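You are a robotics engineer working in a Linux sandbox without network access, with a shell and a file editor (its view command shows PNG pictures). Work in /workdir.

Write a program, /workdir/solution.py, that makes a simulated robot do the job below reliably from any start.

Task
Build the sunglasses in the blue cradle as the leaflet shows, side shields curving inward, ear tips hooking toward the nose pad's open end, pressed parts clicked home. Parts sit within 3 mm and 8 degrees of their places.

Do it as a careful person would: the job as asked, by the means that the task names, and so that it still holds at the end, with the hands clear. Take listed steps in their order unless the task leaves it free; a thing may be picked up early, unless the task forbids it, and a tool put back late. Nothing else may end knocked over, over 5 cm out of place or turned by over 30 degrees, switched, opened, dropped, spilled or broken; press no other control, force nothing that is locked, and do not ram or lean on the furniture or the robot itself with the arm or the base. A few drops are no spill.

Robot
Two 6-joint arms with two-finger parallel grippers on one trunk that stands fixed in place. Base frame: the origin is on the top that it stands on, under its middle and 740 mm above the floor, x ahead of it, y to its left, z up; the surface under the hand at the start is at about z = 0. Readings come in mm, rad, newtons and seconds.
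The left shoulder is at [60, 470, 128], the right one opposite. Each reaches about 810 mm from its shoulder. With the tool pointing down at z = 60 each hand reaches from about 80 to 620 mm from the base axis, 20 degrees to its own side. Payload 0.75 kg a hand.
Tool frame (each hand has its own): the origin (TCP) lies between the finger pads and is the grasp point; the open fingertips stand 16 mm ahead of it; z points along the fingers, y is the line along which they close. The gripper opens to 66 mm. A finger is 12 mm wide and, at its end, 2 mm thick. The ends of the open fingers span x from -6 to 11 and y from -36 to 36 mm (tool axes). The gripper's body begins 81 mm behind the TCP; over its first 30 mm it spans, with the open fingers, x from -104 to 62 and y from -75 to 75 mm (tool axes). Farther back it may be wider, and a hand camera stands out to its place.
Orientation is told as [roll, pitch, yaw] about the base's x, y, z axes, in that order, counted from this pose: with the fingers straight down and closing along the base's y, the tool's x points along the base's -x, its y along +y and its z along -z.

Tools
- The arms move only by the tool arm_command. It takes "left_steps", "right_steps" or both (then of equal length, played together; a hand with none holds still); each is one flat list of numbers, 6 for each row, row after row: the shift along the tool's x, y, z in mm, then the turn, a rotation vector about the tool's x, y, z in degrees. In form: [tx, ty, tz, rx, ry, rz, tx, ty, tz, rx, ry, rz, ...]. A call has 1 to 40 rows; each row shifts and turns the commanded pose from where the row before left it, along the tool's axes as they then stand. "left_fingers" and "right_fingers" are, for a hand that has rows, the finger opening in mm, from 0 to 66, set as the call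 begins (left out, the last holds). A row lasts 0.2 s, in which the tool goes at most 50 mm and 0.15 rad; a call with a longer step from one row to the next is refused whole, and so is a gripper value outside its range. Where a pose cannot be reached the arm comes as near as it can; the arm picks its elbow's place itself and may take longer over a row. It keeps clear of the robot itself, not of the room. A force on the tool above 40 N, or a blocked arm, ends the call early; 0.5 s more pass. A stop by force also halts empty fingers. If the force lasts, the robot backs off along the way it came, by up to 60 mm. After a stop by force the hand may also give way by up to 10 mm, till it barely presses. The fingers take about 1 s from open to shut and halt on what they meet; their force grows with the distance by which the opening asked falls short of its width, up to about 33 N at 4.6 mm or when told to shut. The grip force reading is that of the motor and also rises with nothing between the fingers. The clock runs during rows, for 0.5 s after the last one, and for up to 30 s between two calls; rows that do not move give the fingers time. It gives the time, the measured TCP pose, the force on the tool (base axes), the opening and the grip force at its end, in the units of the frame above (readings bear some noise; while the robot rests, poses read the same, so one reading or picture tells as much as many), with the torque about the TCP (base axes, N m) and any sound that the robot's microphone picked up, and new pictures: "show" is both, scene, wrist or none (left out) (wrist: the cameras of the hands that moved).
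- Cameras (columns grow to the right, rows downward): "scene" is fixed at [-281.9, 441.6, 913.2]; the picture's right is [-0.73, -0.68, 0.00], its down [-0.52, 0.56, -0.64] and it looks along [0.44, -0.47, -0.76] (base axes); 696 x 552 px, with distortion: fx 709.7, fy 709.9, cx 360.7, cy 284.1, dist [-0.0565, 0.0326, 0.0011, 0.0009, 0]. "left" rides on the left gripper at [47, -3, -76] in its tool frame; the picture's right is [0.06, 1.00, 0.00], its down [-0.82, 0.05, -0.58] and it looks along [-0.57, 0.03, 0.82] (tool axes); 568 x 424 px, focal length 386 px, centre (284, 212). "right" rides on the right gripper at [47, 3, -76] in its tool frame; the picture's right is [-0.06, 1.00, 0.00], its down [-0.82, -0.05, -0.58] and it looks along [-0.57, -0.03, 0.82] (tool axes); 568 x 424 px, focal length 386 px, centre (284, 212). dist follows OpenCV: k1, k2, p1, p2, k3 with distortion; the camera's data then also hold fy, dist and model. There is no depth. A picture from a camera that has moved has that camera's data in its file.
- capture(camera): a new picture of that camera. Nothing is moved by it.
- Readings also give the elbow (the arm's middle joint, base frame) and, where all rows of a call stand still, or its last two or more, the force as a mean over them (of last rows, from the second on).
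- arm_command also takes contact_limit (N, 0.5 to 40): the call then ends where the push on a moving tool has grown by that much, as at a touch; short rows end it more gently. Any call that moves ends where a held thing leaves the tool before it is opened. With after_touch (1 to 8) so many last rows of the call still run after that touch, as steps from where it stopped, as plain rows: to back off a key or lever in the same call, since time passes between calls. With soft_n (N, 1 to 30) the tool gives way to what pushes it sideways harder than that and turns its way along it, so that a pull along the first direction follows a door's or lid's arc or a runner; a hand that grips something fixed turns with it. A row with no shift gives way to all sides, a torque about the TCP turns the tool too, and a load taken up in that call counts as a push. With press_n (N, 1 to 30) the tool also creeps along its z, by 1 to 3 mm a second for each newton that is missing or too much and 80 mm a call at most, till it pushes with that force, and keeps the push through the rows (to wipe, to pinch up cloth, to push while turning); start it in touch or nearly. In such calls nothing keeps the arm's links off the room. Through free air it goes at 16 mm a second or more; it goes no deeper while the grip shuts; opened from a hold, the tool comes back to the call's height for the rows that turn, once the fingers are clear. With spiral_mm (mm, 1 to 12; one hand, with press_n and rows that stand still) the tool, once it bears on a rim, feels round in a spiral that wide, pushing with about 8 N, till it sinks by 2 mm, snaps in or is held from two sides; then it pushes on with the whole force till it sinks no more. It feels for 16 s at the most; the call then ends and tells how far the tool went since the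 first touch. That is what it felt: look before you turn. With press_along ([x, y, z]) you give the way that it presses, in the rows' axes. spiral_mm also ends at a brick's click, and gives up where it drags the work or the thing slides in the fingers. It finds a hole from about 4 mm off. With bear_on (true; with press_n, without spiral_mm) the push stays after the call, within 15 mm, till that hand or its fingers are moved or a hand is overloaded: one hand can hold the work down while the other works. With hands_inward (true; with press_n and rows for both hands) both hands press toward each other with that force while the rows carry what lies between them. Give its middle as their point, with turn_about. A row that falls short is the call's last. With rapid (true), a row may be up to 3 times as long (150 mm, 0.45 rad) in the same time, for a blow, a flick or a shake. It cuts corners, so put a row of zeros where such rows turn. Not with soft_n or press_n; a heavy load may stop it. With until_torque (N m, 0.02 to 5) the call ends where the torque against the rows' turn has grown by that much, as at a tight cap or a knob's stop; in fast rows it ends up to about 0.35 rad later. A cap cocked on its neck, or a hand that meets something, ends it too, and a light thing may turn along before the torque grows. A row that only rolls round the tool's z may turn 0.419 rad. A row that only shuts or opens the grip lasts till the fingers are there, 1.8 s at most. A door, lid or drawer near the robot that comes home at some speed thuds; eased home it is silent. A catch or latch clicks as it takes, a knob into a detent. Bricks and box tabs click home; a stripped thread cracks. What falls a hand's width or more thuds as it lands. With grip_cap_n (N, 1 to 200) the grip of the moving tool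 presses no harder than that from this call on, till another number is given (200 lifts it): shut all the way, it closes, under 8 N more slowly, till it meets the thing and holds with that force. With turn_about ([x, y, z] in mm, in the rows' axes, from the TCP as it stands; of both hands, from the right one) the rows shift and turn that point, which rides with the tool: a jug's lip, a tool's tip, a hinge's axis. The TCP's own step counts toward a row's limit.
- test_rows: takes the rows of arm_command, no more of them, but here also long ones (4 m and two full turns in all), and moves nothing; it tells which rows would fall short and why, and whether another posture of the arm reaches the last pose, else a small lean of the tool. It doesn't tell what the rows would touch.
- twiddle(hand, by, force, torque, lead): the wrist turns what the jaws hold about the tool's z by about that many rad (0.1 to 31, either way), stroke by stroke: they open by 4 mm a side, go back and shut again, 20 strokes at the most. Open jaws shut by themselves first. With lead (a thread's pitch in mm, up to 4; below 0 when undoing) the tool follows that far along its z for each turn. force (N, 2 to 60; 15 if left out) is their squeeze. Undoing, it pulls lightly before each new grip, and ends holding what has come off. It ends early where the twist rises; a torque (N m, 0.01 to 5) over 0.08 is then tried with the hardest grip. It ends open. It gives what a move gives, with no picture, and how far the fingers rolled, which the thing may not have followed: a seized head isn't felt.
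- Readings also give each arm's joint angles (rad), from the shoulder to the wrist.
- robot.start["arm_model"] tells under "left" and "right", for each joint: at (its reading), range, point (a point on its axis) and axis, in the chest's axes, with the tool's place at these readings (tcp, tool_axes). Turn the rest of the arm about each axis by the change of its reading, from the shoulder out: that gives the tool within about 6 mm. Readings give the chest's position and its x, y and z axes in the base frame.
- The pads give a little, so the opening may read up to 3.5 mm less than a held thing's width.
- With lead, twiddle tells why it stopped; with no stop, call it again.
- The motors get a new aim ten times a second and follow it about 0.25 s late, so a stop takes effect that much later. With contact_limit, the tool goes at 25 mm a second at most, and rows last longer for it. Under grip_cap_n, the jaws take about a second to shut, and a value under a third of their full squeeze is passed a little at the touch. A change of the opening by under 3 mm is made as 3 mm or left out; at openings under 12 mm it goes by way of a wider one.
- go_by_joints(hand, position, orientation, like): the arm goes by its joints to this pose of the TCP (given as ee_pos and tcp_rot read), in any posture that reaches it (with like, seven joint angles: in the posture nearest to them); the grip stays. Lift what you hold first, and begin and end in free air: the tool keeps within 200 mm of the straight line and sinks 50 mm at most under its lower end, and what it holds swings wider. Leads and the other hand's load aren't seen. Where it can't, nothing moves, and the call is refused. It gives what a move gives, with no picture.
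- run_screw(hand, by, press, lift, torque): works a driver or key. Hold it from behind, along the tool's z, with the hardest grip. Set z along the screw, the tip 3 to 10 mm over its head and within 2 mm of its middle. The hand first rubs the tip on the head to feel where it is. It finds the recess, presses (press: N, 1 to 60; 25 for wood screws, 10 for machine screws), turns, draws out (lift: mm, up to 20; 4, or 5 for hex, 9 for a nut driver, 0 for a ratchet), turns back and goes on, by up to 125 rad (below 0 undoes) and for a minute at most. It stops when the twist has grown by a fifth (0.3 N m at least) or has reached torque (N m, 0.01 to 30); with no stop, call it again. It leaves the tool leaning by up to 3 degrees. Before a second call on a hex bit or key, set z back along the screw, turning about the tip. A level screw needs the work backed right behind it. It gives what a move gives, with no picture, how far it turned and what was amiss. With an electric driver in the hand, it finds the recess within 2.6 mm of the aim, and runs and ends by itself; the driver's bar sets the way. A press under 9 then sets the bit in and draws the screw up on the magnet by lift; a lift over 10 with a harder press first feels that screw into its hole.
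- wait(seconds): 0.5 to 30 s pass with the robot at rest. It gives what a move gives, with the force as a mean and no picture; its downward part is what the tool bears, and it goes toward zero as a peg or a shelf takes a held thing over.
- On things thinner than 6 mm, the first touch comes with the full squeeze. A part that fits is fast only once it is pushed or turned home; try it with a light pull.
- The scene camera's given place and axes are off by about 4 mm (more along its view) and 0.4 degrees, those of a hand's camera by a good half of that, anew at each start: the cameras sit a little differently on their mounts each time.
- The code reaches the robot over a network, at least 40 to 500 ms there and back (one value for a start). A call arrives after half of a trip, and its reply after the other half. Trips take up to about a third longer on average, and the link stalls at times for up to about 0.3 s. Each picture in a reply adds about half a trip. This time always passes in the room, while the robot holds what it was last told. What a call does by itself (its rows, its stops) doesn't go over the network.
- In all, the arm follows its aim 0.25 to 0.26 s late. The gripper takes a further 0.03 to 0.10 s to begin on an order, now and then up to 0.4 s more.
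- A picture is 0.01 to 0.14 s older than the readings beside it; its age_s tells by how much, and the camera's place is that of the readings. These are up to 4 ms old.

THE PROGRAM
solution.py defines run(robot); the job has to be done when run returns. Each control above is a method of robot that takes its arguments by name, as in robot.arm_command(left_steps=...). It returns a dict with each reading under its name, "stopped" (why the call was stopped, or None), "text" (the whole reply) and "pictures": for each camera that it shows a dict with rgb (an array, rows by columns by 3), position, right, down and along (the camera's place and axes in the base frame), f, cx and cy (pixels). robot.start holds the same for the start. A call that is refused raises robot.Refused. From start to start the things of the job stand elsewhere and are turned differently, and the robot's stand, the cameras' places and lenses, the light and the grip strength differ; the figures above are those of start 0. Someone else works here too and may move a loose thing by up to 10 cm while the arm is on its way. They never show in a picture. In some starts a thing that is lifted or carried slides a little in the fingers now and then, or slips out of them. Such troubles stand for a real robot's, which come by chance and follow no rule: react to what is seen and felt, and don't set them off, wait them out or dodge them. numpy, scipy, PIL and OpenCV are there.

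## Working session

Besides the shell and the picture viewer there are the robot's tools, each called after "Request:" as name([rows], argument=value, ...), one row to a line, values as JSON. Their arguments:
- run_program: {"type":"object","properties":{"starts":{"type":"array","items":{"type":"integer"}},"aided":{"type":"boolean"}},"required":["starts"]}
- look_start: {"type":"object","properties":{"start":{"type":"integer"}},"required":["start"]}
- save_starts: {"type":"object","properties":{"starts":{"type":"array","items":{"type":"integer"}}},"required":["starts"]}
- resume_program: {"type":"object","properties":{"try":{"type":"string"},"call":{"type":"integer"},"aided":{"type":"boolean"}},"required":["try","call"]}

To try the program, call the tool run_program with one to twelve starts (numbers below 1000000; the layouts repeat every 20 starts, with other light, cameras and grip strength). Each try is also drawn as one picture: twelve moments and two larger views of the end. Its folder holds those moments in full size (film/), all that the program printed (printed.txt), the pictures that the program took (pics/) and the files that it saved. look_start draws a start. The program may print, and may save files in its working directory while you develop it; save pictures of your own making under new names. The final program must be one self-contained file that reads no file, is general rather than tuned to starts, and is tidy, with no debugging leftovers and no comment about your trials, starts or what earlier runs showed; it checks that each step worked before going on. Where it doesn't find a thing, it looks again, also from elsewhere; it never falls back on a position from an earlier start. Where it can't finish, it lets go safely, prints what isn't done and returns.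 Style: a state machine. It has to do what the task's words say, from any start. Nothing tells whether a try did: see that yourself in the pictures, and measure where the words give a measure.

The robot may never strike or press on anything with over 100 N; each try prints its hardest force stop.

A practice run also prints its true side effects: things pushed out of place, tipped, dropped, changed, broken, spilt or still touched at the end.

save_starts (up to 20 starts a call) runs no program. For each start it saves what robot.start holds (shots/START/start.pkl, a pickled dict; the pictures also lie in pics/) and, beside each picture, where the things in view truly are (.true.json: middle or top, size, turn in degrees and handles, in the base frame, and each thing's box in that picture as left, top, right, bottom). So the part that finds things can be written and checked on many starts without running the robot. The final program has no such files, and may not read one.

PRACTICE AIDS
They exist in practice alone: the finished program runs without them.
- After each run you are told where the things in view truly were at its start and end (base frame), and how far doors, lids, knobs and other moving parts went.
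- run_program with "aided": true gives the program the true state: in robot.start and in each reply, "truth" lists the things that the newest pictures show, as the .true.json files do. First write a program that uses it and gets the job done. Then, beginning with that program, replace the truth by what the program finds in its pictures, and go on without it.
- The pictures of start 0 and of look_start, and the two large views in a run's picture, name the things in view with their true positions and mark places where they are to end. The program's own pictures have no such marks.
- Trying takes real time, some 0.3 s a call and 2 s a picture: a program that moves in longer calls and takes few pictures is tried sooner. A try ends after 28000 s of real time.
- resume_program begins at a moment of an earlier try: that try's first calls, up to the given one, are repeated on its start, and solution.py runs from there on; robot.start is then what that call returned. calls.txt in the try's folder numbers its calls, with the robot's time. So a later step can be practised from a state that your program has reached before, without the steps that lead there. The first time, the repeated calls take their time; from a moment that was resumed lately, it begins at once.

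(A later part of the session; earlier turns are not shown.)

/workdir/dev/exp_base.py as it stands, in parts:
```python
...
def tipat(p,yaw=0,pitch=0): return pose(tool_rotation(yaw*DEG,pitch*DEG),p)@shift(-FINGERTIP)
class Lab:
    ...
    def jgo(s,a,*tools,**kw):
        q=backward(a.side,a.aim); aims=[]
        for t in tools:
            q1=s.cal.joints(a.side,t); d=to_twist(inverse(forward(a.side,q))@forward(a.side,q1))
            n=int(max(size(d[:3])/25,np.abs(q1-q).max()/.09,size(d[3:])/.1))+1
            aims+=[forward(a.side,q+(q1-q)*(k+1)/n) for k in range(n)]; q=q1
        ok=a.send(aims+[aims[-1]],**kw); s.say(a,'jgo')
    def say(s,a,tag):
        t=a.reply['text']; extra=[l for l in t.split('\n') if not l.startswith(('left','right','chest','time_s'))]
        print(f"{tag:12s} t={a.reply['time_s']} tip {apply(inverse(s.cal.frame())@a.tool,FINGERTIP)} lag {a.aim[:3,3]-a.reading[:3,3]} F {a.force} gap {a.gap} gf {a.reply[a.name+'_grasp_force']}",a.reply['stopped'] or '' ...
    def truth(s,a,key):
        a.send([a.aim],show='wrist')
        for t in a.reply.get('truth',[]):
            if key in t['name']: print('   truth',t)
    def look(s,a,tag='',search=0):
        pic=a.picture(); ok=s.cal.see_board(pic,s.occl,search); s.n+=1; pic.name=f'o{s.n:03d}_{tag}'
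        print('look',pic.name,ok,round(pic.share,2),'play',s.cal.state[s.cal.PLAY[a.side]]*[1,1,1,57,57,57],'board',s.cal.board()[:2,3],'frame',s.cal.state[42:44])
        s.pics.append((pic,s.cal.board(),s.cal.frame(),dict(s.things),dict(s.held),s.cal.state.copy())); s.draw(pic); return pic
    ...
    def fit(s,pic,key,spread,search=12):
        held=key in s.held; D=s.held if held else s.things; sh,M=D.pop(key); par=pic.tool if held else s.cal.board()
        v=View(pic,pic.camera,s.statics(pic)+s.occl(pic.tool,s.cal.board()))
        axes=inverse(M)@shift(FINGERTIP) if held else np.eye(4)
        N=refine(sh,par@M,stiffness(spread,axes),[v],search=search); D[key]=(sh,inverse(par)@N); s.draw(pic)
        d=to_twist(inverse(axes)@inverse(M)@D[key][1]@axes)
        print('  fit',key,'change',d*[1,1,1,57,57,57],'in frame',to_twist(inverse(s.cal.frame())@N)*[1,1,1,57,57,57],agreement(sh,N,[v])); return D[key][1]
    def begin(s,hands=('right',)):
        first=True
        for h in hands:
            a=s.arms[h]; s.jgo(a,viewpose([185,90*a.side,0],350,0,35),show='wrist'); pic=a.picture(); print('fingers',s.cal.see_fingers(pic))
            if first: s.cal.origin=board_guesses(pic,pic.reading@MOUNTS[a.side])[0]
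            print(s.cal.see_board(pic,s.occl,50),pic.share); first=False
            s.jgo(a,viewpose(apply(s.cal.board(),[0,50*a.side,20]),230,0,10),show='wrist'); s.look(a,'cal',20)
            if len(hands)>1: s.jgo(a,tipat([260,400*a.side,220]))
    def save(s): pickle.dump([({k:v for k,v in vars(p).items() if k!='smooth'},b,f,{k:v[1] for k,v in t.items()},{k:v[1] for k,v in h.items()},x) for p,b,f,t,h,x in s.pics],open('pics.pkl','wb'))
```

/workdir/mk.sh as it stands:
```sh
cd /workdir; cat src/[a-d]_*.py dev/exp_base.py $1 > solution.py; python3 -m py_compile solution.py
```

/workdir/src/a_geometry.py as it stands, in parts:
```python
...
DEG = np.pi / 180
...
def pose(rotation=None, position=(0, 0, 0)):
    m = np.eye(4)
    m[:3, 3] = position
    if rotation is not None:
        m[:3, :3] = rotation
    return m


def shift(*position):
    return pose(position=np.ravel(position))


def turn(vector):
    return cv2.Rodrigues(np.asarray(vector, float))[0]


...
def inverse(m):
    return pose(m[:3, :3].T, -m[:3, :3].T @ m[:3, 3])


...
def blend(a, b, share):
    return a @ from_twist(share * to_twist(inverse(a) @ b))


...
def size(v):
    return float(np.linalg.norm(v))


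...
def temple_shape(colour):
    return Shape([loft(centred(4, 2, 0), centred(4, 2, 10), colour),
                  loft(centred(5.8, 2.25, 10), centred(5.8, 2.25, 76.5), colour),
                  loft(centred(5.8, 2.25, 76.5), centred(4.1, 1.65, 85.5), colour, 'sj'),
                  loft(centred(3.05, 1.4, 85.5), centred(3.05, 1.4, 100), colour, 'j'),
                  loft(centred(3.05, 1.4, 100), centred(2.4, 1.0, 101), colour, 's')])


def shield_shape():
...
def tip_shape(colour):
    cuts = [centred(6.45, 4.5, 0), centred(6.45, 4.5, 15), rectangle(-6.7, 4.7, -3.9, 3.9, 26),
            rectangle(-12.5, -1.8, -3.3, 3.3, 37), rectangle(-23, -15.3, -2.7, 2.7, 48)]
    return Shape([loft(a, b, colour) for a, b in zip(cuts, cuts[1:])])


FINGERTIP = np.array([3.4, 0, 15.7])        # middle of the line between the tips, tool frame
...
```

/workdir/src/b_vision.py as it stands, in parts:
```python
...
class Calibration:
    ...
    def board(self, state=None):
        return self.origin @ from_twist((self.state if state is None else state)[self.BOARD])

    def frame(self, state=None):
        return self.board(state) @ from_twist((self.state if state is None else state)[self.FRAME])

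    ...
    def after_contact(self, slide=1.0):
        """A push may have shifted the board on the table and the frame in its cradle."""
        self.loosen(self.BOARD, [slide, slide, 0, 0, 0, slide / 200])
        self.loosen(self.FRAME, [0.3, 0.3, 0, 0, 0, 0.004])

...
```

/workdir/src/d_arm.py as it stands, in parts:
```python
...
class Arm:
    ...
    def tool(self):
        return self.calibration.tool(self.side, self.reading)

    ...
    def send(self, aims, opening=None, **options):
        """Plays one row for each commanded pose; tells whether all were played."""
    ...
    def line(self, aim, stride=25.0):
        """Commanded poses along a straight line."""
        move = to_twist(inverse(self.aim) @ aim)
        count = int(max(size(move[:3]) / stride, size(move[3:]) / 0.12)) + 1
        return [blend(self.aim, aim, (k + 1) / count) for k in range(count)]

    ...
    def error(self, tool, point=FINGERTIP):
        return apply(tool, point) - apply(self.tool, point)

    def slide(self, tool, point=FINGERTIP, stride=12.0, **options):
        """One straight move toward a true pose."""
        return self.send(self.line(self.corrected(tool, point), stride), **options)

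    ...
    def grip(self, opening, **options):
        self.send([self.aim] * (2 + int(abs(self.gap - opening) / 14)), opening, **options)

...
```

```bash
cd /workdir; cat runs/011_start0/printed.txt | cut -c1-170 | tr -s ' '
```

```text
jgo t=3.1 tip [193.22 -59.96 186.43] lag [ 1.69 -0.24 3.6 ] F [ 5.9 15.8 5.8] gap 65.9 gf 0.1 
jgo t=4.4 tip [194.03 -59.55 150.59] lag [ 0.99 -0.44 -0.6 ] F [2.4 7.5 3.5] gap 65.9 gf 0.0 
q5 c [0. 0. 0. 0. 0.8 0. ] pos [0.1 0.1 0. ] J [ 3. 0. -2. -2. 1. 4.] F [0.8 7.3 3.4] [-0.33, 0.2, -0.03]
q5 c [0. 0. 0. 0. 1.6 0. ] pos [ 0.1 -0.1 -0.5] J [ 3. 0. -0. -2. 0. 4.] F [2.6 8.5 3. ] [-0.27, 0.21, -0.01]
q5 c [0. 0. 0. 0. 2.4 0. ] pos [ 0.1 0. -0.6] J [ 3. 0. -0. -2. 0. 4.] F [2.5 7.9 1.7] [-0.2, 0.19, -0.02]
q5 c [0. 0. 0. 0. 3.2 0. ] pos [ 0.1 -0.1 -0.6] J [ 3. -1. 1. -2. 0. 4.] F [ 0.9 0.1 -1.3] [0.34, -0.02, 0.02]
q5 c [0. 0. 0. 0. 4. 0.] pos [ 0. -0.5 -1.1] J [ 3. -1. 3. -2. 0. 4.] F [3.1 8.6 3.5] [-0.12, 0.14, -0.04]
q5 c [0. 0. 0. 0. 4.8 0. ] pos [-0.1 -0.8 -1.1] J [ 3. -1. 3. -2. 0. 2.] F [1.4 5.6 0.4] [0.0, 0.06, -0.05]
q5 c [0. 0. 0. 0. 5.6 0. ] pos [-0.1 -0.9 -1.1] J [ 3. -1. 3. -2. 0. 2.] F [1.9 6.1 1.4] [0.03, 0.04, 0.02]
q5 c [0. 0. 0. 0. 6.4 0. ] pos [-0.2 -1.4 -1.6] J [ 3. -1. 5. -2. 0. 2.] F [ 3.5 10. 2.3] [-0.11, 0.1, -0.03]
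q5 c [0. 0. 0. 0. 7.2 0. ] pos [-0.2 -1.6 -1.6] J [ 3. -1. 5. -2. 0. 2.] F [2.4 5. 0.5] [0.15, 0.0, -0.02]
q5 c [0. 0. 0. 0. 8. 0.] pos [-0.3 -1.7 -1.6] J [ 3. -1. 5. -2. 0. 2.] F [ 0.4 2.7 -1.4] [0.33, -0.03, -0.01]
q5 c [0. 0. 0. 0. 8.8 0. ] pos [-0.3 -1.8 -1.6] J [ 3. -1. 5. -2. 1. 2.] F [ 1.3 3.1 -1.6] [0.39, -0.07, 0.03]
q5 c [0. 0. 0. 0. 9.6 0. ] pos [-0.3 -1.9 -1.5] J [ 3. -1. 5. -2. 1. 2.] F [-0.4 0.9 -2.6] [0.38, -0.04, -0.05]
q5 c [ 0. 0. 0. 0. 10.4 0. ] pos [-0.3 -1.9 -1.4] J [ 3. -1. 5. -2. 1. 2.] F [1. 4.4 0.7] [0.05, 0.01, -0.02]
q5 c [ 0. 0. 0. 0. 11.2 0. ] pos [-0.3 -2. -1.4] J [ 3. -1. 5. -2. 1. 2.] F [ 1.3 4. -0.3] [0.09, 0.06, -0.02]
q5 c [ 0. 0. 0. 0. 12. 0.] pos [-0.3 -2. -1.4] J [ 3. -1. 7. -2. 1. 2.] F [ 0.2 1.7 -1.6] [0.15, 0.02, -0.01]
q5 c [ 0. 0. 0. 0. 12.8 0. ] pos [-0.3 -2.1 -1.4] J [ 3. -1. 7. -2. 1. 2.] F [0.4 2.4 0. ] [0.1, 0.01, -0.03]
q5 c [ 0. 0. 0. 0. 13.6 0. ] pos [-0.7 -3.1 -1.2] J [ 3. -3. 7. -2. 7. 2.] F [-1.1 -1.1 -0.4] [0.08, -0.06, 0.02]
q5 c [ 0. 0. 0. 0. 14.4 0. ] pos [-0.6 -3. -1.3] J [ 3. -3. 7. -2. 7. 2.] F [0.6 2.9 0.8] [-0.08, 0.11, 0.0]
q5 c [ 0. 0. 0. 0. 15.2 0. ] pos [-0.6 -3. -1.2] J [ 3. -3. 7. -2. 7. 2.] F [ 0.2 -0.5 -1.2] [0.22, 0.02, 0.01]
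q5 c [ 0. 0. 0. 0. 16. 0.] pos [-0.6 -3. -1.2] J [ 3. -3. 5. -2. 7. 2.] F [ 0.1 -0.7 -1.6] [0.19, 0.02, -0.02]
q5 c [ 0. 0. 0. 0. 15.2 0. ] pos [-0.6 -3. -1.1] J [ 3. -3. 5. -2. 7. 2.] F [ 0.3 -0.9 -1.5] [0.18, 0.02, 0.02]
q5 c [ 0. 0. 0. 0. 14.4 0. ] pos [-0.6 -3. -1.1] J [ 3. -3. 5. -2. 7. 2.] F [-0.4 2.2 -1.3] [0.16, 0.02, 0.0]
q5 c [ 0. 0. 0. 0. 13.6 0. ] pos [-0.6 -3. -1. ] J [ 3. -3. 5. -2. 7. 2.] F [ 0.9 1. -1.4] [0.16, 0.01, -0.01]
q5 c [ 0. 0. 0. 0. 12.8 0. ] pos [-0.6 -3. -1. ] J [ 3. -3. 5. -2. 7. 2.] F [-0.7 2.4 -1.6] [0.41, -0.09, 0.0]
q5 c [ 0. 0. 0. 0. 12. 0.] pos [-0.6 -3.1 -0.9] J [ 3. -3. 5. -2. 7. 2.] F [-0.4 2.9 -1. ] [0.18, 0.0, 0.01]
q5 c [ 0. 0. 0. 0. 11.2 0. ] pos [-0.6 -3.1 -0.9] J [ 3. -3. 5. -2. 8. 2.] F [-1.2 -2.9 -3.3] [0.23, -0.05, -0.05]
q5 c [ 0. 0. 0. 0. 10.4 0. ] pos [-0.5 -3.1 -0.8] J [ 3. -3. 5. -2. 8. 2.] F [-1.5 -6.1 -4.1] [0.33, -0.04, 0.01]
q5 c [0. 0. 0. 0. 9.6 0. ] pos [-0.6 -3. -0.6] J [ 3. -3. 5. -2. 8. 2.] F [-0.6 -3.3 -2.9] [0.29, -0.07, -0.04]
q5 c [0. 0. 0. 0. 8.8 0. ] pos [-0.5 -3. -0.6] J [ 3. -3. 5. -2. 8. 2.] F [-1. -0.8 -0.1] [0.07, 0.05, 0.0]
q5 c [0. 0. 0. 0. 8. 0.] pos [-0.5 -2.9 -0.5] J [ 3. -3. 5. -2. 8. 2.] F [-1. -5.2 -2.5] [0.16, -0.01, -0.02]
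q5 c [0. 0. 0. 0. 7.2 0. ] pos [-0.5 -2.9 -0.4] J [ 3. -3. 3. -2. 8. 2.] F [-1.3 -4.3 -2.3] [0.1, 0.01, -0.01]
q5 c [0. 0. 0. 0. 6.4 0. ] pos [-0.5 -2.8 -0.4] J [ 3. -3. 3. -2. 8. 2.] F [-0.9 -2.8 -1. ] [0.09, 0.0, 0.01]
q5 c [0. 0. 0. 0. 5.6 0. ] pos [-0.4 -2.8 -0.4] J [ 3. -3. 3. -2. 8. 2.] F [-0.6 -2.6 -1.9] [0.11, 0.0, -0.05]
q5 c [0. 0. 0. 0. 4.8 0. ] pos [ 0.1 -1.9 -2.2] J [ 1. -3. 10. -2. -4. -0.] F [2. 6.2 1. ] [-0.09, -0.03, -0.03]
q5 c [0. 0. 0. 0. 4. 0.] pos [ 0.1 -1.9 -2.1] J [ 1. -3. 10. -2. -4. -0.] F [-0.8 -1. -2.2] [0.4, -0.05, -0.02]
q5 c [0. 0. 0. 0. 3.2 0. ] pos [-0.1 -2.4 -2. ] J [ 1. -3. 10. -2. -2. -0.] F [ 0. -4. -3.1] [0.39, -0.06, -0.01]
q5 c [0. 0. 0. 0. 2.4 0. ] pos [-0. -2.6 -1.8] J [ 1. -3. 8. -2. 0. -0.] F [-3. -7.6 -5.4] [0.39, -0.09, -0.01]
q5 c [0. 0. 0. 0. 1.6 0. ] pos [ 0.1 -2.5 -1.6] J [ 1. -3. 8. -2. 1. -0.] F [-2.9 -6.1 -5.4] [0.33, -0.09, -0.05]
q5 c [0. 0. 0. 0. 0.8 0. ] pos [ 0.1 -2.4 -1.4] J [ 1. -3. 7. -2. 1. -0.] F [-2.4 -5.9 -4.1] [0.33, -0.01, -0.02]
q5 c [ 0. 0. 0. 0. -0. 0.] pos [ 0.5 -1. -1.5] J [ 1. -3. 7. -2. -6. -0.] F [2.7 8.1 3.5] [-0.38, 0.0, 0.01]
q5 c [ 0. 0. 0. 0. -0.8 0. ] pos [ 0.4 -1.1 -1.5] J [ 1. -3. 7. -2. -6. -0.] F [1.9 5.3 2.3] [-0.32, 0.02, 0.0]
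q5 c [ 0. 0. 0. 0. -1.6 0. ] pos [ 0.4 -1. -1.4] J [ 1. -3. 7. -2. -6. -0.] F [-0.7 -3.4 -2.9] [0.07, -0.09, 0.03]
q5 c [ 0. 0. 0. 0. -2.4 0. ] pos [ 0.6 -1. -1.3] J [ 1. -3. 7. -2. -6. -2.] F [0.9 1.8 0.4] [-0.23, -0.02, 0.04]
q5 c [ 0. 0. 0. 0. -3.2 0. ] pos [ 0.6 -1. -1.3] J [ 1. -3. 7. -2. -6. -2.] F [-0.1 2.2 0.4] [-0.21, -0.04, -0.01]
q5 c [ 0. 0. 0. 0. -4. 0.] pos [ 0.6 -0.9 -1.2] J [ 1. -3. 7. -2. -6. -2.] F [-3.9 -6.8 -3.7] [-0.01, -0.09, -0.01]
q5 c [ 0. 0. 0. 0. -4.8 0. ] pos [ 0.7 -0.8 -1.1] J [ 1. -3. 7. -2. -6. -2.] F [-0.8 -2.7 -2. ] [-0.04, -0.08, 0.02]
q5 c [ 0. 0. 0. 0. -5.6 0. ] pos [ 0.7 -0.8 -1. ] J [ 1. -3. 7. -2. -6. -2.] F [-2.1 -6.1 -2.9] [0.03, -0.1, 0.04]
q5 c [ 0. 0. 0. 0. -6.4 0. ] pos [ 0.5 -0.7 -0.6] J [ 1. -3. 5. -2. -6. -2.] F [-0.9 -3.2 -3.5] [0.06, -0.11, 0.03]
q4 c [ 0. 0. 0. 0.8 -6.4 0. ] pos [ 0.6 -0.6 -0.4] J [ 1. -3. 5. -2. -6. -2.] F [-2.6 -6.7 -4. ] [0.18, -0.1, 0.03]
q4 c [ 0. 0. 0. 1.6 -6.4 0. ] pos [ 0.6 -0.5 -0.3] J [ 1. -3. 5. -2. -6. -2.] F [ 0.1 -0.1 -0.3] [0.01, -0.09, 0.0]
q4 c [ 0. 0. 0. 2.4 -6.4 0. ] pos [ 0.6 -0.5 -0.3] J [ 1. -3. 5. -2. -6. -2.] F [ 0.4 1.5 -0.4] [0.0, -0.06, 0.01]
q4 c [ 0. 0. 0. 3.2 -6.4 0. ] pos [ 0.5 -0.5 -0.2] J [ 1. -3. 5. -2. -6. -2.] F [ 0.2 0.2 -0.1] [-0.15, 0.01, 0.04]
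q4 c [ 0. 0. 0. 4. -6.4 0. ] pos [ 0.5 -0.4 -0.2] J [ 1. -3. 5. -2. -6. -2.] F [-1.8 -4.9 -1.7] [-0.06, -0.05, 0.01]
q4 c [ 0. 0. 0. 4.8 -6.4 0. ] pos [ 0.5 -0.3 -0.1] J [ 1. -3. 3. -2. -6. -2.] F [-2.3 -6. -1.6] [-0.05, -0.02, 0.03]
q4 c [ 0. 0. 0. 5.6 -6.4 0. ] pos [ 0.5 -0.1 -0.1] J [ 1. -3. 3. -2. -6. -2.] F [-0.9 -1.7 0.6] [-0.07, -0.07, 0.01]
q4 c [ 0. 0. 0. 6.4 -6.4 0. ] pos [-0. 0.1 -0.4] J [ 1. -3. 3. 2. -6. -3.] F [1.7 6.5 2.3] [-0.39, 0.02, -0.01]
q4 c [ 0. 0. 0. 7.2 -6.4 0. ] pos [-0. -0. -0.4] J [ 1. -3. 5. 2. -6. -3.] F [0.4 4.8 1.6] [-0.42, 0.02, -0.04]
q4 c [ 0. 0. 0. 8. -6.4 0. ] pos [-0. -0. -0.5] J [ 1. -3. 5. 2. -6. -3.] F [1.7 5.2 2.2] [-0.35, -0.01, 0.01]
q4 c [ 0. 0. 0. 8.8 -6.4 0. ] pos [-0. -0. -0.5] J [ 1. -3. 5. 2. -7. -3.] F [1.1 3.7 1.1] [-0.34, -0.03, 0.0]
q4 c [ 0. 0. 0. 9.6 -6.4 0. ] pos [-0.1 -0. -0.5] J [ 1. -3. 5. 3. -7. -3.] F [1.8 3.8 2. ] [-0.36, 0.03, 0.03]
q4 c [ 0. 0. 0. 10.4 -6.4 0. ] pos [-0.8 0.4 -0.5] J [ 1. -3. 5. 7. -7. -0.] F [0.8 6. 2.5] [-0.4, 0.02, 0.04]
q4 c [ 0. 0. 0. 11.2 -6.4 0. ] pos [-0.8 0.3 -0.5] J [ 1. -3. 5. 7. -7. -0.] F [1.5 3.9 1.8] [-0.35, -0.03, 0.05]
q4 c [ 0. 0. 0. 12. -6.4 0. ] pos [-0.8 0.3 -0.6] J [ 1. -3. 5. 7. -7. 2.] F [1.4 4.2 3.1] [-0.38, 0.02, 0.04]
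q4 c [ 0. 0. 0. 12.8 -6.4 0. ] pos [-0.8 0.3 -0.5] J [ 1. -3. 5. 7. -7. 2.] F [-1.4 -3.7 -1.3] [0.02, -0.16, 0.01]
q4 c [ 0. 0. 0. 13.6 -6.4 0. ] pos [-1.7 0.5 -0.5] J [ 1. -5. 5. 12. -7. 2.] F [0.3 2.8 0.6] [-0.14, -0.09, 0.01]
q4 c [ 0. 0. 0. 14.4 -6.4 0. ] pos [-1.7 0.5 -0.5] J [ 1. -5. 5. 12. -7. -0.] F [0.2 2.7 1.2] [-0.37, -0.01, -0.02]
q4 c [ 0. 0. 0. 15.2 -6.4 0. ] pos [-1.6 0.5 -0.5] J [ 1. -5. 5. 12. -7. -0.] F [-0.5 -0.8 -0.8] [-0.23, -0.01, 0.04]
q4 c [ 0. 0. 0. 16. -6.4 0. ] pos [-1.6 0.6 -0.4] J [ 1. -5. 5. 12. -7. -0.] F [-1.2 -3.8 -2.2] [0.02, -0.14, 0.04]
q4 c [ 0. 0. 0. 15.2 -6.4 0. ] pos [-1.5 0.8 -0.3] J [ 1. -5. 5. 12. -7. -0.] F [-1.1 -2.4 -2. ] [0.04, -0.13, 0.05]
q4 c [ 0. 0. 0. 14.4 -6.4 0. ] pos [-1. 0.7 -0.2] J [-1. -5. 5. 12. -7. -2.] F [-3.6 -6.1 -2.6] [0.16, -0.18, -0.02]
q4 c [ 0. 0. 0. 13.6 -6.4 0. ] pos [-1.1 0.8 -0.1] J [-1. -5. 5. 12. -7. -2.] F [-0.7 -1.6 -0.6] [-0.11, -0.06, 0.02]
q4 c [ 0. 0. 0. 12.8 -6.4 0. ] pos [-1. 0.9 -0.1] J [-1. -5. 3. 12. -7. -2.] F [-0.8 -1.8 -0.6] [-0.13, -0.07, 0.01]
q4 c [ 0. 0. 0. 12. -6.4 0. ] pos [-1. 0.9 0. ] J [-1. -5. 3. 12. -7. -2.] F [0.7 2.2 1.3] [-0.36, 0.01, 0.01]
q4 c [ 0. 0. 0. 11.2 -6.4 0. ] pos [-1. 0.9 -0.1] J [-1. -3. 3. 12. -7. -2.] F [-1.3 -3. -1.9] [-0.05, -0.11, 0.0]
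q4 c [ 0. 0. 0. 10.4 -6.4 0. ] pos [-1. 1. 0.] J [-1. -3. 3. 12. -7. -2.] F [ 0. -2.6 -1. ] [-0.06, -0.09, 0.0]
q4 c [ 0. 0. 0. 9.6 -6.4 0. ] pos [-0.9 1.1 -0.1] J [-1. -3. 5. 12. -9. -2.] F [1. 6.7 3.9] [-0.4, 0.04, -0.06]
q4 c [ 0. 0. 0. 8.8 -6.4 0. ] pos [-0.9 1. -0.2] J [-1. -5. 5. 12. -9. -2.] F [1.3 6.7 4.5] [-0.35, 0.04, 0.02]
q4 c [ 0. 0. 0. 8. -6.4 0. ] pos [-0.9 1. -0.3] J [-1. -5. 5. 12. -9. -2.] F [0.9 5.4 0.8] [-0.13, -0.05, 0.02]
q4 c [ 0. 0. 0. 7.2 -6.4 0. ] pos [-0.3 0.9 -1.3] J [ -1. -5. 8. 10. -14. -2.] F [1.9 9.8 2.2] [-0.27, 0.23, -0.01]
q4 c [ 0. 0. 0. 6.4 -6.4 0. ] pos [-0.3 0.8 -1.3] J [ -1. -5. 8. 10. -14. -2.] F [2.2 6.9 2.4] [-0.21, 0.16, 0.01]
q4 c [ 0. 0. 0. 5.6 -6.4 0. ] pos [-0.4 0.5 -2.7] J [ -1. -5. 14. 10. -18. -2.] F [3.9 9.9 3.4] [-0.34, 0.25, -0.02]
q4 c [ 0. 0. 0. 4.8 -6.4 0. ] pos [-0.4 0.5 -2.7] J [ -1. -5. 14. 10. -18. -2.] F [ 0.9 2.5 -0.7] [-0.02, 0.11, -0.04]
q4 c [ 0. 0. 0. 4. -6.4 0. ] pos [-0.4 0.5 -2.7] J [ -1. -5. 14. 10. -18. -2.] F [0.9 4.5 0.8] [-0.08, 0.14, -0.04]
q4 c [ 0. 0. 0. 3.2 -6.4 0. ] pos [ 1.5 -1.1 -2.6] J [ -1. -5. 14. -0. -16. -2.] F [-0.2 -1.7 -3.5] [0.31, -0.2, 0.02]
q4 c [ 0. 0. 0. 2.4 -6.4 0. ] pos [ 1.5 -1.2 -2.5] J [ -1. -5. 14. -0. -14. -2.] F [ 1. -1.1 -2.1] [0.35, -0.22, -0.01]
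q4 c [ 0. 0. 0. 1.6 -6.4 0. ] pos [ 1.5 -1.2 -2.4] J [ -1. -5. 14. -0. -14. -2.] F [-1.3 -1.2 -1.9] [0.33, -0.18, -0.02]
q4 c [ 0. 0. 0. 0.8 -6.4 0. ] pos [ 1.4 -1.4 -2.3] J [ -1. -5. 14. -0. -13. -2.] F [-2.2 -5.9 -4.1] [0.34, -0.17, 0.0]
q4 c [ 0. 0. 0. -0. -6.4 0. ] pos [ 1.5 -0.8 -1.7] J [ -1. -5. 12. -0. -13. -2.] F [-2.4 -6.7 -4.6] [0.35, -0.17, 0.0]
q4 c [ 0. 0. 0. -0.8 -6.4 0. ] pos [ 1.4 -0.9 -1.5] J [ -1. -5. 12. -0. -11. -2.] F [-1.6 -7.7 -5.4] [0.32, -0.19, 0.0]
q4 c [ 0. 0. 0. -1.6 -6.4 0. ] pos [ 2.1 -1.1 -1.4] J [ -1. -5. 10. -3. -11. -2.] F [ 0.6 -0.9 -2.4] [-0.05, 0.12, 0.0]
q4 c [ 0. 0. 0. -2.4 -6.4 0. ] pos [ 1.7 -0.9 -1.3] J [ -1. -5. 10. -3. -11. -0.] F [2. 4. 2.5] [-0.3, 0.2, -0.02]
q4 c [ 0. 0. 0. -3.2 -6.4 0. ] pos [ 1.7 -0.9 -1.3] J [ -1. -5. 10. -3. -11. -0.] F [0.2 2.1 0.9] [-0.22, 0.21, -0.03]
q4 c [ 0. 0. 0. -4. -6.4 0. ] pos [ 1.7 -0.8 -1.2] J [ -1. -5. 10. -3. -13. -0.] F [-0.2 1.2 1. ] [-0.25, 0.21, -0.04]
q4 c [ 0. 0. 0. -4.8 -6.4 0. ] pos [ 1.7 -0.8 -1.2] J [ -1. -5. 10. -3. -13. -0.] F [-0.5 1.1 0.8] [-0.25, 0.16, -0.02]
q4 c [ 0. 0. 0. -5.6 -6.4 0. ] pos [ 1.8 -0.7 -1.2] J [ -1. -7. 10. -3. -13. -0.] F [ 0.7 1.3 -0.3] [-0.2, 0.12, 0.02]
q4 c [ 0. 0. 0. -6.4 -6.4 0. ] pos [ 1.7 -0.9 -1. ] J [ -1. -7. 10. -3. -13. -0.] F [1.5 2.6 0.6] [-0.21, 0.18, 0.0]
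q1 c [ 0.8 0. 0. -6.4 -6.4 0. ] pos [ 1.7 -0.9 -1. ] J [ -1. -7. 10. -3. -13. -0.] F [0.7 3.7 0.6] [-0.18, 0.18, -0.04]
q1 c [ 1.6 0. 0. -6.4 -6.4 0. ] pos [ 1.7 -0.9 -1. ] J [ -1. -7. 10. -3. -13. -0.] F [2.9 5. 1.7] [-0.18, 0.13, 0.04]
q1 c [ 2.4 0. 0. -6.4 -6.4 0. ] pos [ 1.8 -0.7 -1. ] J [ -1. -7. 10. -3. -14. -0.] F [2.9 6.9 2.8] [-0.35, 0.17, 0.0]
q1 c [ 3.2 0. 0. -6.4 -6.4 0. ] pos [ 1.7 -0.7 -1. ] J [ 1. -7. 12. -3. -14. 2.] F [2.6 3.4 1.8] [-0.26, 0.15, -0.01]
q1 c [ 4. 0. 0. -6.4 -6.4 0. ] pos [ 1.5 -0.6 -1. ] J [ 1. -7. 12. -3. -14. 2.] F [ 1.2 4. -0.2] [-0.01, 0.08, 0.01]
q1 c [ 4.8 0. 0. -6.4 -6.4 0. ] pos [ 1.4 -0.8 -1. ] J [ 1. -7. 12. -3. -14. -3.] F [-0.9 -2.5 -3. ] [0.24, -0.02, -0.01]
q1 c [ 5.6 0. 0. -6.4 -6.4 0. ] pos [ 0.6 -0.3 -1.1] J [ 3. -7. 12. -3. -13. -3.] F [ 0. -0.2 -2. ] [0.32, -0.04, -0.01]
q1 c [ 6.4 0. 0. -6.4 -6.4 0. ] pos [ 0.6 -0.3 -1.1] J [ 3. -7. 12. -3. -13. -3.] F [ 0.7 0.1 -1.9] [0.29, -0.04, -0.03]
q1 c [ 7.2 0. 0. -6.4 -6.4 0. ] pos [-0. -0.2 -0.9] J [ 4. -7. 10. -3. -13. -3.] F [ 0.1 -0.5 -1.4] [0.28, -0.03, 0.01]
q1 c [ 8. 0. 0. -6.4 -6.4 0. ] pos [-0.1 -0.2 -0.9] J [ 4. -7. 10. -3. -13. -3.] F [ 0.7 0.1 -1.1] [0.32, -0.03, 0.03]
q1 c [ 8.8 0. 0. -6.4 -6.4 0. ] pos [-1.1 0.1 -1. ] J [ 6. -7. 10. -3. -13. -2.] F [1.2 2.7 0.6] [0.05, 0.04, 0.02]
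q1 c [ 9.6 0. 0. -6.4 -6.4 0. ] pos [-1.1 0.1 -1.1] J [ 6. -7. 12. -3. -13. -2.] F [1. 3.5 0.2] [0.25, -0.03, 0.05]
q1 c [10.4 0. 0. -6.4 -6.4 0. ] pos [-1.5 0.2 -1. ] J [ 8. -7. 12. -3. -13. -0.] F [-0.4 0.6 -1.1] [0.29, -0.03, 0.0]
q1 c [11.2 0. 0. -6.4 -6.4 0. ] pos [-1.5 0.1 -1. ] J [ 8. -7. 12. -3. -13. -0.] F [ 1.2 3.7 -0.6] [0.22, -0.03, -0.01]
q1 c [12. 0. 0. -6.4 -6.4 0. ] pos [-2.4 0.2 -1.2] J [ 11. -7. 14. -7. -14. -0.] F [2.4 6.1 1.2] [0.03, 0.09, -0.01]
q1 c [12.8 0. 0. -6.4 -6.4 0. ] pos [-2.4 0.1 -1.1] J [ 11. -7. 14. -7. -14. -0.] F [ 0.1 0.8 -0.8] [0.34, -0.05, 0.01]
q1 c [13.6 0. 0. -6.4 -6.4 0. ] pos [-3.2 0.4 -1.3] J [ 13. -7. 12. -7. -14. 2.] F [ 0. 0.7 -1.4] [0.33, -0.05, 0.0]
q1 c [14.4 0. 0. -6.4 -6.4 0. ] pos [-3.2 0.4 -1.2] J [ 13. -7. 12. -9. -14. 2.] F [ 0.1 -1.2 -1.3] [0.33, 0.01, 0.0]
q1 c [15.2 0. 0. -6.4 -6.4 0. ] pos [-3.8 0.7 -1.2] J [ 15. -8. 12. -9. -13. 4.] F [ 1.2 0.5 -2.5] [0.29, -0.04, -0.02]
q1 c [16. 0. 0. -6.4 -6.4 0. ] pos [-4.3 0.8 -1.1] J [ 17. -8. 12. -9. -13. 2.] F [-0.1 -1.5 -1.8] [0.4, -0.02, 0.01]
q1 c [15.2 0. 0. -6.4 -6.4 0. ] pos [-4.4 0.7 -1. ] J [ 17. -8. 12. -9. -13. 2.] F [ 1.1 2.7 -0.1] [0.33, -0.01, -0.05]
q1 c [14.4 0. 0. -6.4 -6.4 0. ] pos [-4.4 0.6 -0.9] J [ 17. -8. 12. -9. -13. -2.] F [-0.3 0.6 -0.6] [0.35, -0.07, -0.01]
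q1 c [13.6 0. 0. -6.4 -6.4 0. ] pos [-4.6 0.2 -0.9] J [ 17. -8. 12. -9. -11. -2.] F [-0.7 -1.3 -4.1] [0.39, -0.09, 0.0]
q1 c [12.8 0. 0. -6.4 -6.4 0. ] pos [-4.4 -0. -0.6] J [17. -8. 12. -9. -9. -3.] F [-2.7 -4.1 -4.3] [0.38, -0.07, -0.05]
q1 c [12. 0. 0. -6.4 -6.4 0. ] pos [-4. 0.1 -0.4] J [15. -8. 12. -9. -9. -5.] F [2.1 4.5 1.3] [-0.18, 0.16, -0.03]
q1 c [11.2 0. 0. -6.4 -6.4 0. ] pos [-3.2 -0.1 -0.4] J [ 15. -8. 12. -12. -11. 2.] F [1.2 4.1 1.7] [-0.24, 0.22, -0.01]
q1 c [10.4 0. 0. -6.4 -6.4 0. ] pos [-3.2 -0.1 -0.4] J [ 15. -8. 12. -12. -11. 2.] F [-1.3 -1.4 -0.4] [-0.1, 0.16, -0.02]
q1 c [ 9.6 0. 0. -6.4 -6.4 0. ] pos [-3.1 -0. -0.3] J [ 15. -8. 12. -12. -11. 2.] F [-0.8 -1.7 -1.1] [-0.12, 0.11, -0.03]
q1 c [ 8.8 0. 0. -6.4 -6.4 0. ] pos [-2.2 -0.1 -0.3] J [ 13. -8. 12. -12. -11. 2.] F [0.5 2.6 2. ] [-0.31, 0.19, -0.05]
q1 c [ 8. 0. 0. -6.4 -6.4 0. ] pos [-2.1 -0.1 -0.3] J [ 13. -8. 12. -12. -11. 2.] F [0.3 2.5 1.7] [-0.31, 0.18, -0.04]
q1 c [ 7.2 0. 0. -6.4 -6.4 0. ] pos [-1.6 -0.3 -0.4] J [ 11. -8. 12. -12. -13. -0.] F [1. 4. 2.8] [-0.34, 0.18, -0.04]
q1 c [ 6.4 0. 0. -6.4 -6.4 0. ] pos [-1.3 -0.3 -0.4] J [ 10. -8. 12. -12. -13. -2.] F [3.3 6.4 2.8] [-0.29, 0.21, -0.01]
q1 c [ 5.6 0. 0. -6.4 -6.4 0. ] pos [-1.3 -0.4 -0.5] J [ 10. -8. 12. -12. -13. -2.] F [1.7 5.4 2.2] [-0.32, 0.19, -0.05]
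q1 c [ 4.8 0. 0. -6.4 -6.4 0. ] pos [ 0.1 -0.7 -0.5] J [ 6. -8. 12. -9. -13. -2.] F [1.3 5. 2.6] [-0.37, 0.02, -0.01]
q1 c [ 4. 0. 0. -6.4 -6.4 0. ] pos [ 0.3 -0.8 -0.5] J [ 6. -8. 12. -9. -13. -2.] F [-0.1 1.8 0.1] [0.12, 0.01, -0.02]
q1 c [ 3.2 0. 0. -6.4 -6.4 0. ] pos [ 0.3 -0.8 -0.5] J [ 6. -8. 12. -9. -13. -2.] F [0.9 1. 0.1] [0.15, 0.03, -0.01]
q1 c [ 2.4 0. 0. -6.4 -6.4 0. ] pos [ 0.3 -0.9 -0.5] J [ 6. -8. 12. -9. -13. -2.] F [-2.3 -3.4 -1.5] [0.19, -0.01, -0.02]
q1 c [ 1.6 0. 0. -6.4 -6.4 0. ] pos [ 0.3 -0.8 -0.5] J [ 6. -8. 12. -9. -13. -2.] F [-1.2 -3.2 -2.2] [0.23, -0.02, -0.03]
q1 c [ 0.8 0. 0. -6.4 -6.4 0. ] pos [ 0.3 -0.8 -0.4] J [ 6. -8. 12. -9. -13. -2.] F [-3.2 -8.1 -3.7] [0.32, -0.08, -0.03]
q1 c [-0. 0. 0. -6.4 -6.4 0. ] pos [ 0.5 -0.7 -0.3] J [ 4. -8. 12. -9. -13. 2.] F [-3.1 -8.4 -4.1] [0.34, -0.01, 0.02]
q1 c [-0.8 0. 0. -6.4 -6.4 0. ] pos [ 0.6 -0.6 -0.2] J [ 4. -8. 10. -9. -13. 2.] F [-3. -7.3 -3.9] [0.31, -0.09, 0.03]
q1 c [-1.6 0. 0. -6.4 -6.4 0. ] pos [ 0.6 -0.6 -0. ] J [ 4. -8. 10. -9. -13. 2.] F [-2.8 -8. -3.4] [0.3, -0.01, 0.05]
q1 c [-2.4 0. 0. -6.4 -6.4 0. ] pos [ 1.3 -0.9 -0.1] J [ 3. -8. 10. -9. -11. 2.] F [-3.8 -7.2 -3.1] [0.34, -0.04, 0.01]
q1 c [-3.2 0. 0. -6.4 -6.4 0. ] pos [ 1.3 -0.8 -0. ] J [ 3. -8. 10. -9. -11. 2.] F [-2.6 -7. -2. ] [0.17, 0.01, 0.02]
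q1 c [-4. 0. 0. -6.4 -6.4 0. ] pos [ 2.4 -0.9 -0. ] J [ 1. -8. 8. -9. -11. 2.] F [-2.1 -4.7 -1.7] [0.08, 0.02, -0.01]
q1 c [-4.8 0. 0. -6.4 -6.4 0. ] pos [ 2.5 -0.9 -0. ] J [ 1. -8. 8. -9. -11. 2.] F [-1.1 -4.4 -1.8] [0.09, 0.04, -0.01]
q1 c [-5.6 0. 0. -6.4 -6.4 0. ] pos [ 3.2 -1. 0.1] J [ -1. -8. 8. -9. -11. -0.] F [-2.7 -4.5 -1.3] [0.13, 0.02, -0.02]
q1 c [-6.4 0. 0. -6.4 -6.4 0. ] pos [ 3.3 -0.9 0.6] J [ -1. -8. 7. -9. -11. -0.] F [ -2.9 -10. -3.8] [0.4, -0.07, -0.03]
```

```bash
cd /workdir; cat > dev/e4.py <<'EOF'
def lower(L,a,tool,point,across=.45,height=.7,tries=16,tag='lower'):
    for k in range(tries):
        e=a.error(tool,point)
        if size(e[:2])<across and e[2]>-height: return True
        down=np.clip(-.6*e[2],-1,5) if abs(e[2])>height else 0
        side=e[:2]*.8 if size(e[:2])>.6*across else np.zeros(2)
        a.send([shift(*side,-down)@a.aim]); print(f'   {tag} err',a.error(tool,point),'lag',a.aim[:3,3]-a.reading[:3,3],'F',a.force)
    return False
def pick(L,a,key,grasp,opening,spread):
    cal=L.cal; g=lambda z:shift(0,0,z)@cal.board()@L.things[key][1]@grasp
    L.jgo(a,g(110),opening=opening); L.jgo(a,g(60),show='wrist'); pic=L.look(a,key); L.fit(pic,key,spread)
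    a.slide(g(20)); pic=L.look(a,key); L.fit(pic,key,spread)
    print(lower(L,a,g(0),FINGERTIP,.7,1.)); a.grip(0); L.say(a,'shut')
    sh,M=L.things.pop(key); L.held[key]=(sh,inverse(a.tool)@cal.board()@M)
    pic=L.look(a,'shut'); L.fit(pic,key,[1,1,1,.04,.03,.04])
    a.slide(shift(0,0,50)@a.tool); L.say(a,'lift'); pic=L.look(a,'lift'); L.fit(pic,key,[1,.5,1,.03,.03,.02])
def place(L,a,key,goal,mouth,opening,high=100,press=30):
    cal=L.cal; t=lambda z:cal.frame()@shift(0,0,z)@goal@inverse(L.held[key][1]); P=lambda:L.held[key][1][:3,3]
    up=a.tool.copy(); up[2,3]=max(up[2,3],t(high)[2,3])
    L.jgo(a,up,t(high),t(mouth+25)); a.slide(t(mouth+12),P()); L.say(a,'over'); pic=L.look(a,'over'); L.fit(pic,key,[.5,.3,.5,.02,.02,.01])
    a.slide(t(mouth+8),P()); lower(L,a,t(mouth+4),P(),1.,1.5); pic=L.look(a,'near'); L.fit(pic,key,[.5,.3,.5,.02,.02,.01])
    print(lower(L,a,t(mouth+2),P()))
    for k in range(60):
        e=a.error(t(0),P()); inside=-e[2]<mouth-3
        a.send(a.line(shift(*(e[:2]*(.4 if inside else .6)),-(3 if inside else 1.5))@a.aim,2)); 
        heard=[l for l in a.reply['text'].split('\n') if l.startswith('heard')]
        print('   step err',a.error(t(0),P()),'lag',a.aim[:3,3]-a.reading[:3,3],'F',a.force,'gap',a.gap,heard,a.reply['stopped'] or '')
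        if heard or a.force[2]>press or a.reply['stopped']: break
    pic=L.look(a,'in'); L.fit(pic,key,[.5,.3,2,.03,.03,.01])
    sh,M=L.held.pop(key); L.things[key]=(sh,inverse(cal.board())@pic.tool@M)
    a.send(a.line(blend(a.aim,a.reading,.8),4)); L.say(a,'relax'); a.grip(opening); L.say(a,'open'); cal.after_contact()
    a.slide(shift(0,0,40)@a.tool); pic=L.look(a,'left'); L.fit(pic,key,[1,1,2,.03,.03,.02]); L.truth(a,key.split('_')[0])
    a.slide(shift(0,0,60)@a.tool)
def from_truth(L,robot,name,near,shape):
    t=min((t for t in robot.start['truth'] if name in t['name']),key=lambda t:size(np.array(t['centre'][:2])-near))
    return shift(-195,30,0)@pose(turn((t['yaw']+90)*DEG*Z),t['centre'])@shift(-shape.middle)
def run(robot):
    L=Lab(robot); L.begin(); a=L.arms['right']; cal=L.cal
    L.things['red']=(temple_shape('red'),shift(35,-135,9)); L.things['blue']=(temple_shape('blue'),shift(35,135,9))
    L.things['green']=(tip_shape('green'),shift(35,-205,15))
    sh=shield_shape(); L.things['shield']=(sh,from_truth(L,robot,'shield',[132,35],sh))
    pick(L,a,'red',tipat([0,0,45]),24,[2,2,.2,.04,.04,.1]); place(L,a,'red',shift(4,66,20),10,24)
    pick(L,a,'shield',tipat([0,0,10],180),30,[2,2,.2,.01,.01,.1]); place(L,a,'shield',shift(4,66,30)@pose(turn(np.pi*Z)),91,26,120,15)
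    pick(L,a,'green',tipat([0,0,8],180),26,[1,1,.2,.02,.02,.05]); place(L,a,'green',shift(4,66,106),15,26,60)
    L.save()
EOF
sh mk.sh dev/e4.py
```

```text
(no output)
```

Request:
run_program(starts=[0], aided=true)

```text
start 0: the program ran to its end; ended at 330 s after 248 calls; force stops 1, the hardest at 42 N; side effects: none; picture: runs/012_start0/film.png
truly, at the start (base frame, mm): black side shield middle [132.0, 35.0, 20.0], turned 50.0 degrees; black side shield middle [261.0, 64.0, 20.0], turned 47.0 degrees; brown lens middle [120.0, 100.0, 23.0], turned -90.0 degrees; red temple arm middle [230.0, -163.0, 59.0], turned -90.0 degrees; yellow ear tip middle [222.0, 175.0, 39.0], turned -90.0 degrees; brown lens middle [120.0, -160.0, 23.0], turned -90.0 degrees; blue temple arm middle [230.0, 107.0, 59.0], turned -90.0 degrees; green ear tip middle [222.0, -235.0, 39.0], turned -90.0 degrees; orange nose pad middle [265.0, 193.0, 14.0], turned -91.0 degrees; white frame front middle [195.0, -30.0, 24.0], turned -90.0 degrees; sunglasses board middle [175.0, -30.0, 17.0], turned -90.0 degrees; sunglasses leaflet middle [514.0, -69.0, 133.0], turned -79.0 degrees
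truly, at the end (base frame, mm): black side shield middle [161.0, 18.0, 20.0], turned 44.0 degrees; black side shield middle [304.0, 55.0, 20.0], turned 43.0 degrees; brown lens middle [172.0, 120.0, 19.0], turned -86.0 degrees; red temple arm middle [188.0, 75.0, 22.0], turned -49.0 degrees; yellow ear tip middle [273.0, 168.0, 39.0], turned -93.0 degrees; brown lens middle [150.0, -161.0, 23.0], turned -93.0 degrees; blue temple arm middle [277.0, 96.0, 59.0], turned -93.0 degrees; green ear tip middle [203.0, 39.0, 21.0], turned 4.0 degrees; orange nose pad middle [316.0, 184.0, 14.0], turned -94.0 degrees; white frame front middle [234.0, -35.0, 24.0], turned -94.0 degrees; sunglasses board middle [214.0, -34.0, 17.0], turned -93.0 degrees; sunglasses leaflet middle [514.0, -69.0, 133.0], turned -79.0 degrees
[] 
   step err [ 0.34 -0.19 83.28] lag [ 0.82 -1.22 -7.02] F [0.9 2.4 4.1] gap 0.0 [] 
   step err [ 0.42 -0.48 85.48] lag [ 1.06 -1.59 -7.82] F [-0.1  1.8  5.3] gap 0.0 [] 
   step err [ 0.27 -1.05 85.78] lag [  1.13  -2.28 -10.52] F [-0.5 -0.9  6.7] gap 0.0 [] 
   step err [ 0.29 -2.66 86.18] lag [  1.33  -4.2  -13.12] F [ 2.1  6.4 11.6] gap 0.0 [] 
   step err [ 0.54 -3.83 86.14] lag [  1.75  -6.27 -16.12] F [ 1.   9.4 13.8] gap 0.0 [] 
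   step err [ 2.04 -3.22 86.74] lag [  3.57  -7.1  -18.52] F [ 1.7  8.8 14.9] gap 0.0 [] 
   step err [14.42 -1.94 93.71] lag [ 16.59  -7.39 -14.52] F [-2.8  7.  11.8] gap 0.0 [] 
   step err [15.04 -2.08 94.99] lag [ 22.95  -8.26 -16.22] F [-7.3 -6.2 12.2] gap 0.0 [] 
   step err [15.09 -2.63 99.99] lag [ 28.97  -9.69 -14.22] F [-10.1  -8.2  10.7] gap 0.0 [] 
   step err [ 16.38  -3.56 102.74] lag [ 36.21 -11.64 -14.42] F [-10.6  -7.   12. ] gap 0.0 [] 
   step err [ 16.41  -4.31 103.82] lag [ 42.76 -13.77 -16.32] F [-13.3  -7.5  12.3] gap 0.0 [] 
   step err [ 16.84  -4.79 104.09] lag [ 49.72 -15.89 -19.02] F [-13.3  -5.6  15.9] gap 0.0 [] 
   step err [ 16.48  -5.63 104.05] lag [ 56.06 -18.51 -22.02] F [-17.5 -12.6  19. ] gap 0.0 [] 
   step err [ 16.4   -6.92 104.19] lag [ 62.55 -21.86 -24.82] F [-16.6  -7.   22.3] gap 0.0 [] 
   step err [ 16.2   -8.37 104.15] lag [ 68.91 -25.93 -27.82] F [-18.3  -2.3  26. ] gap 0.0 [] 
   step err [ 16.62  -9.11 103.97] lag [0. 0. 0.] F [0.8 3.8 0.7] gap 0.0 [] stopped in row 4 (right hand): the arm was blocked (hand on something outside); the commanded pose is now the measured one
look o024_in False 0.15 play [-0. -0. -0. -0. -0.  0.] board [188.46 -23.3 ] frame [-0.05  0.05]
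  fit green change [-0.03  0.04 -0.44  1.02  0.15 -0.05] in frame [-12.72  75.42   2.47   4.46   0.82   2.49] (np.float64(0.1111111111111111), 27)
relax        t=322.2 tip [-13.17  75.73   9.33] lag [0.06 0.02 0.  ] F [-0.2  3.5 -0.1] gap 0.0 gf 29.1  ['stops so far: 2, the hardest at 42 N']
open         t=323.9 tip [-12.94  76.32  10.11] lag [-0.14 -0.58 -0.8 ] F [ 0.1 -1.8 -0.1] gap 26.1 gf 0.0  ['stops so far: 2, the hardest at 42 N']
look o025_left False 0.1 play [-0. -0. -0. -0. -0.  0.] board [188.46 -23.3 ] frame [-0.05  0.05]
  fit green change [-0.   -0.36  0.08  0.52 -0.01 -0.03] in frame [-12.71  75.05   2.52   4.98   0.83   2.46] (np.float64(0.025), 40)
   truth {'name': 'green ear tip', 'centre': [203.0, 39.0, 21.0], 'size': [9.0, 30.0, 48.0], 'yaw': 4.0, 'tilt': 93, 'foot_top_z': [15.0, 27.0]}
```

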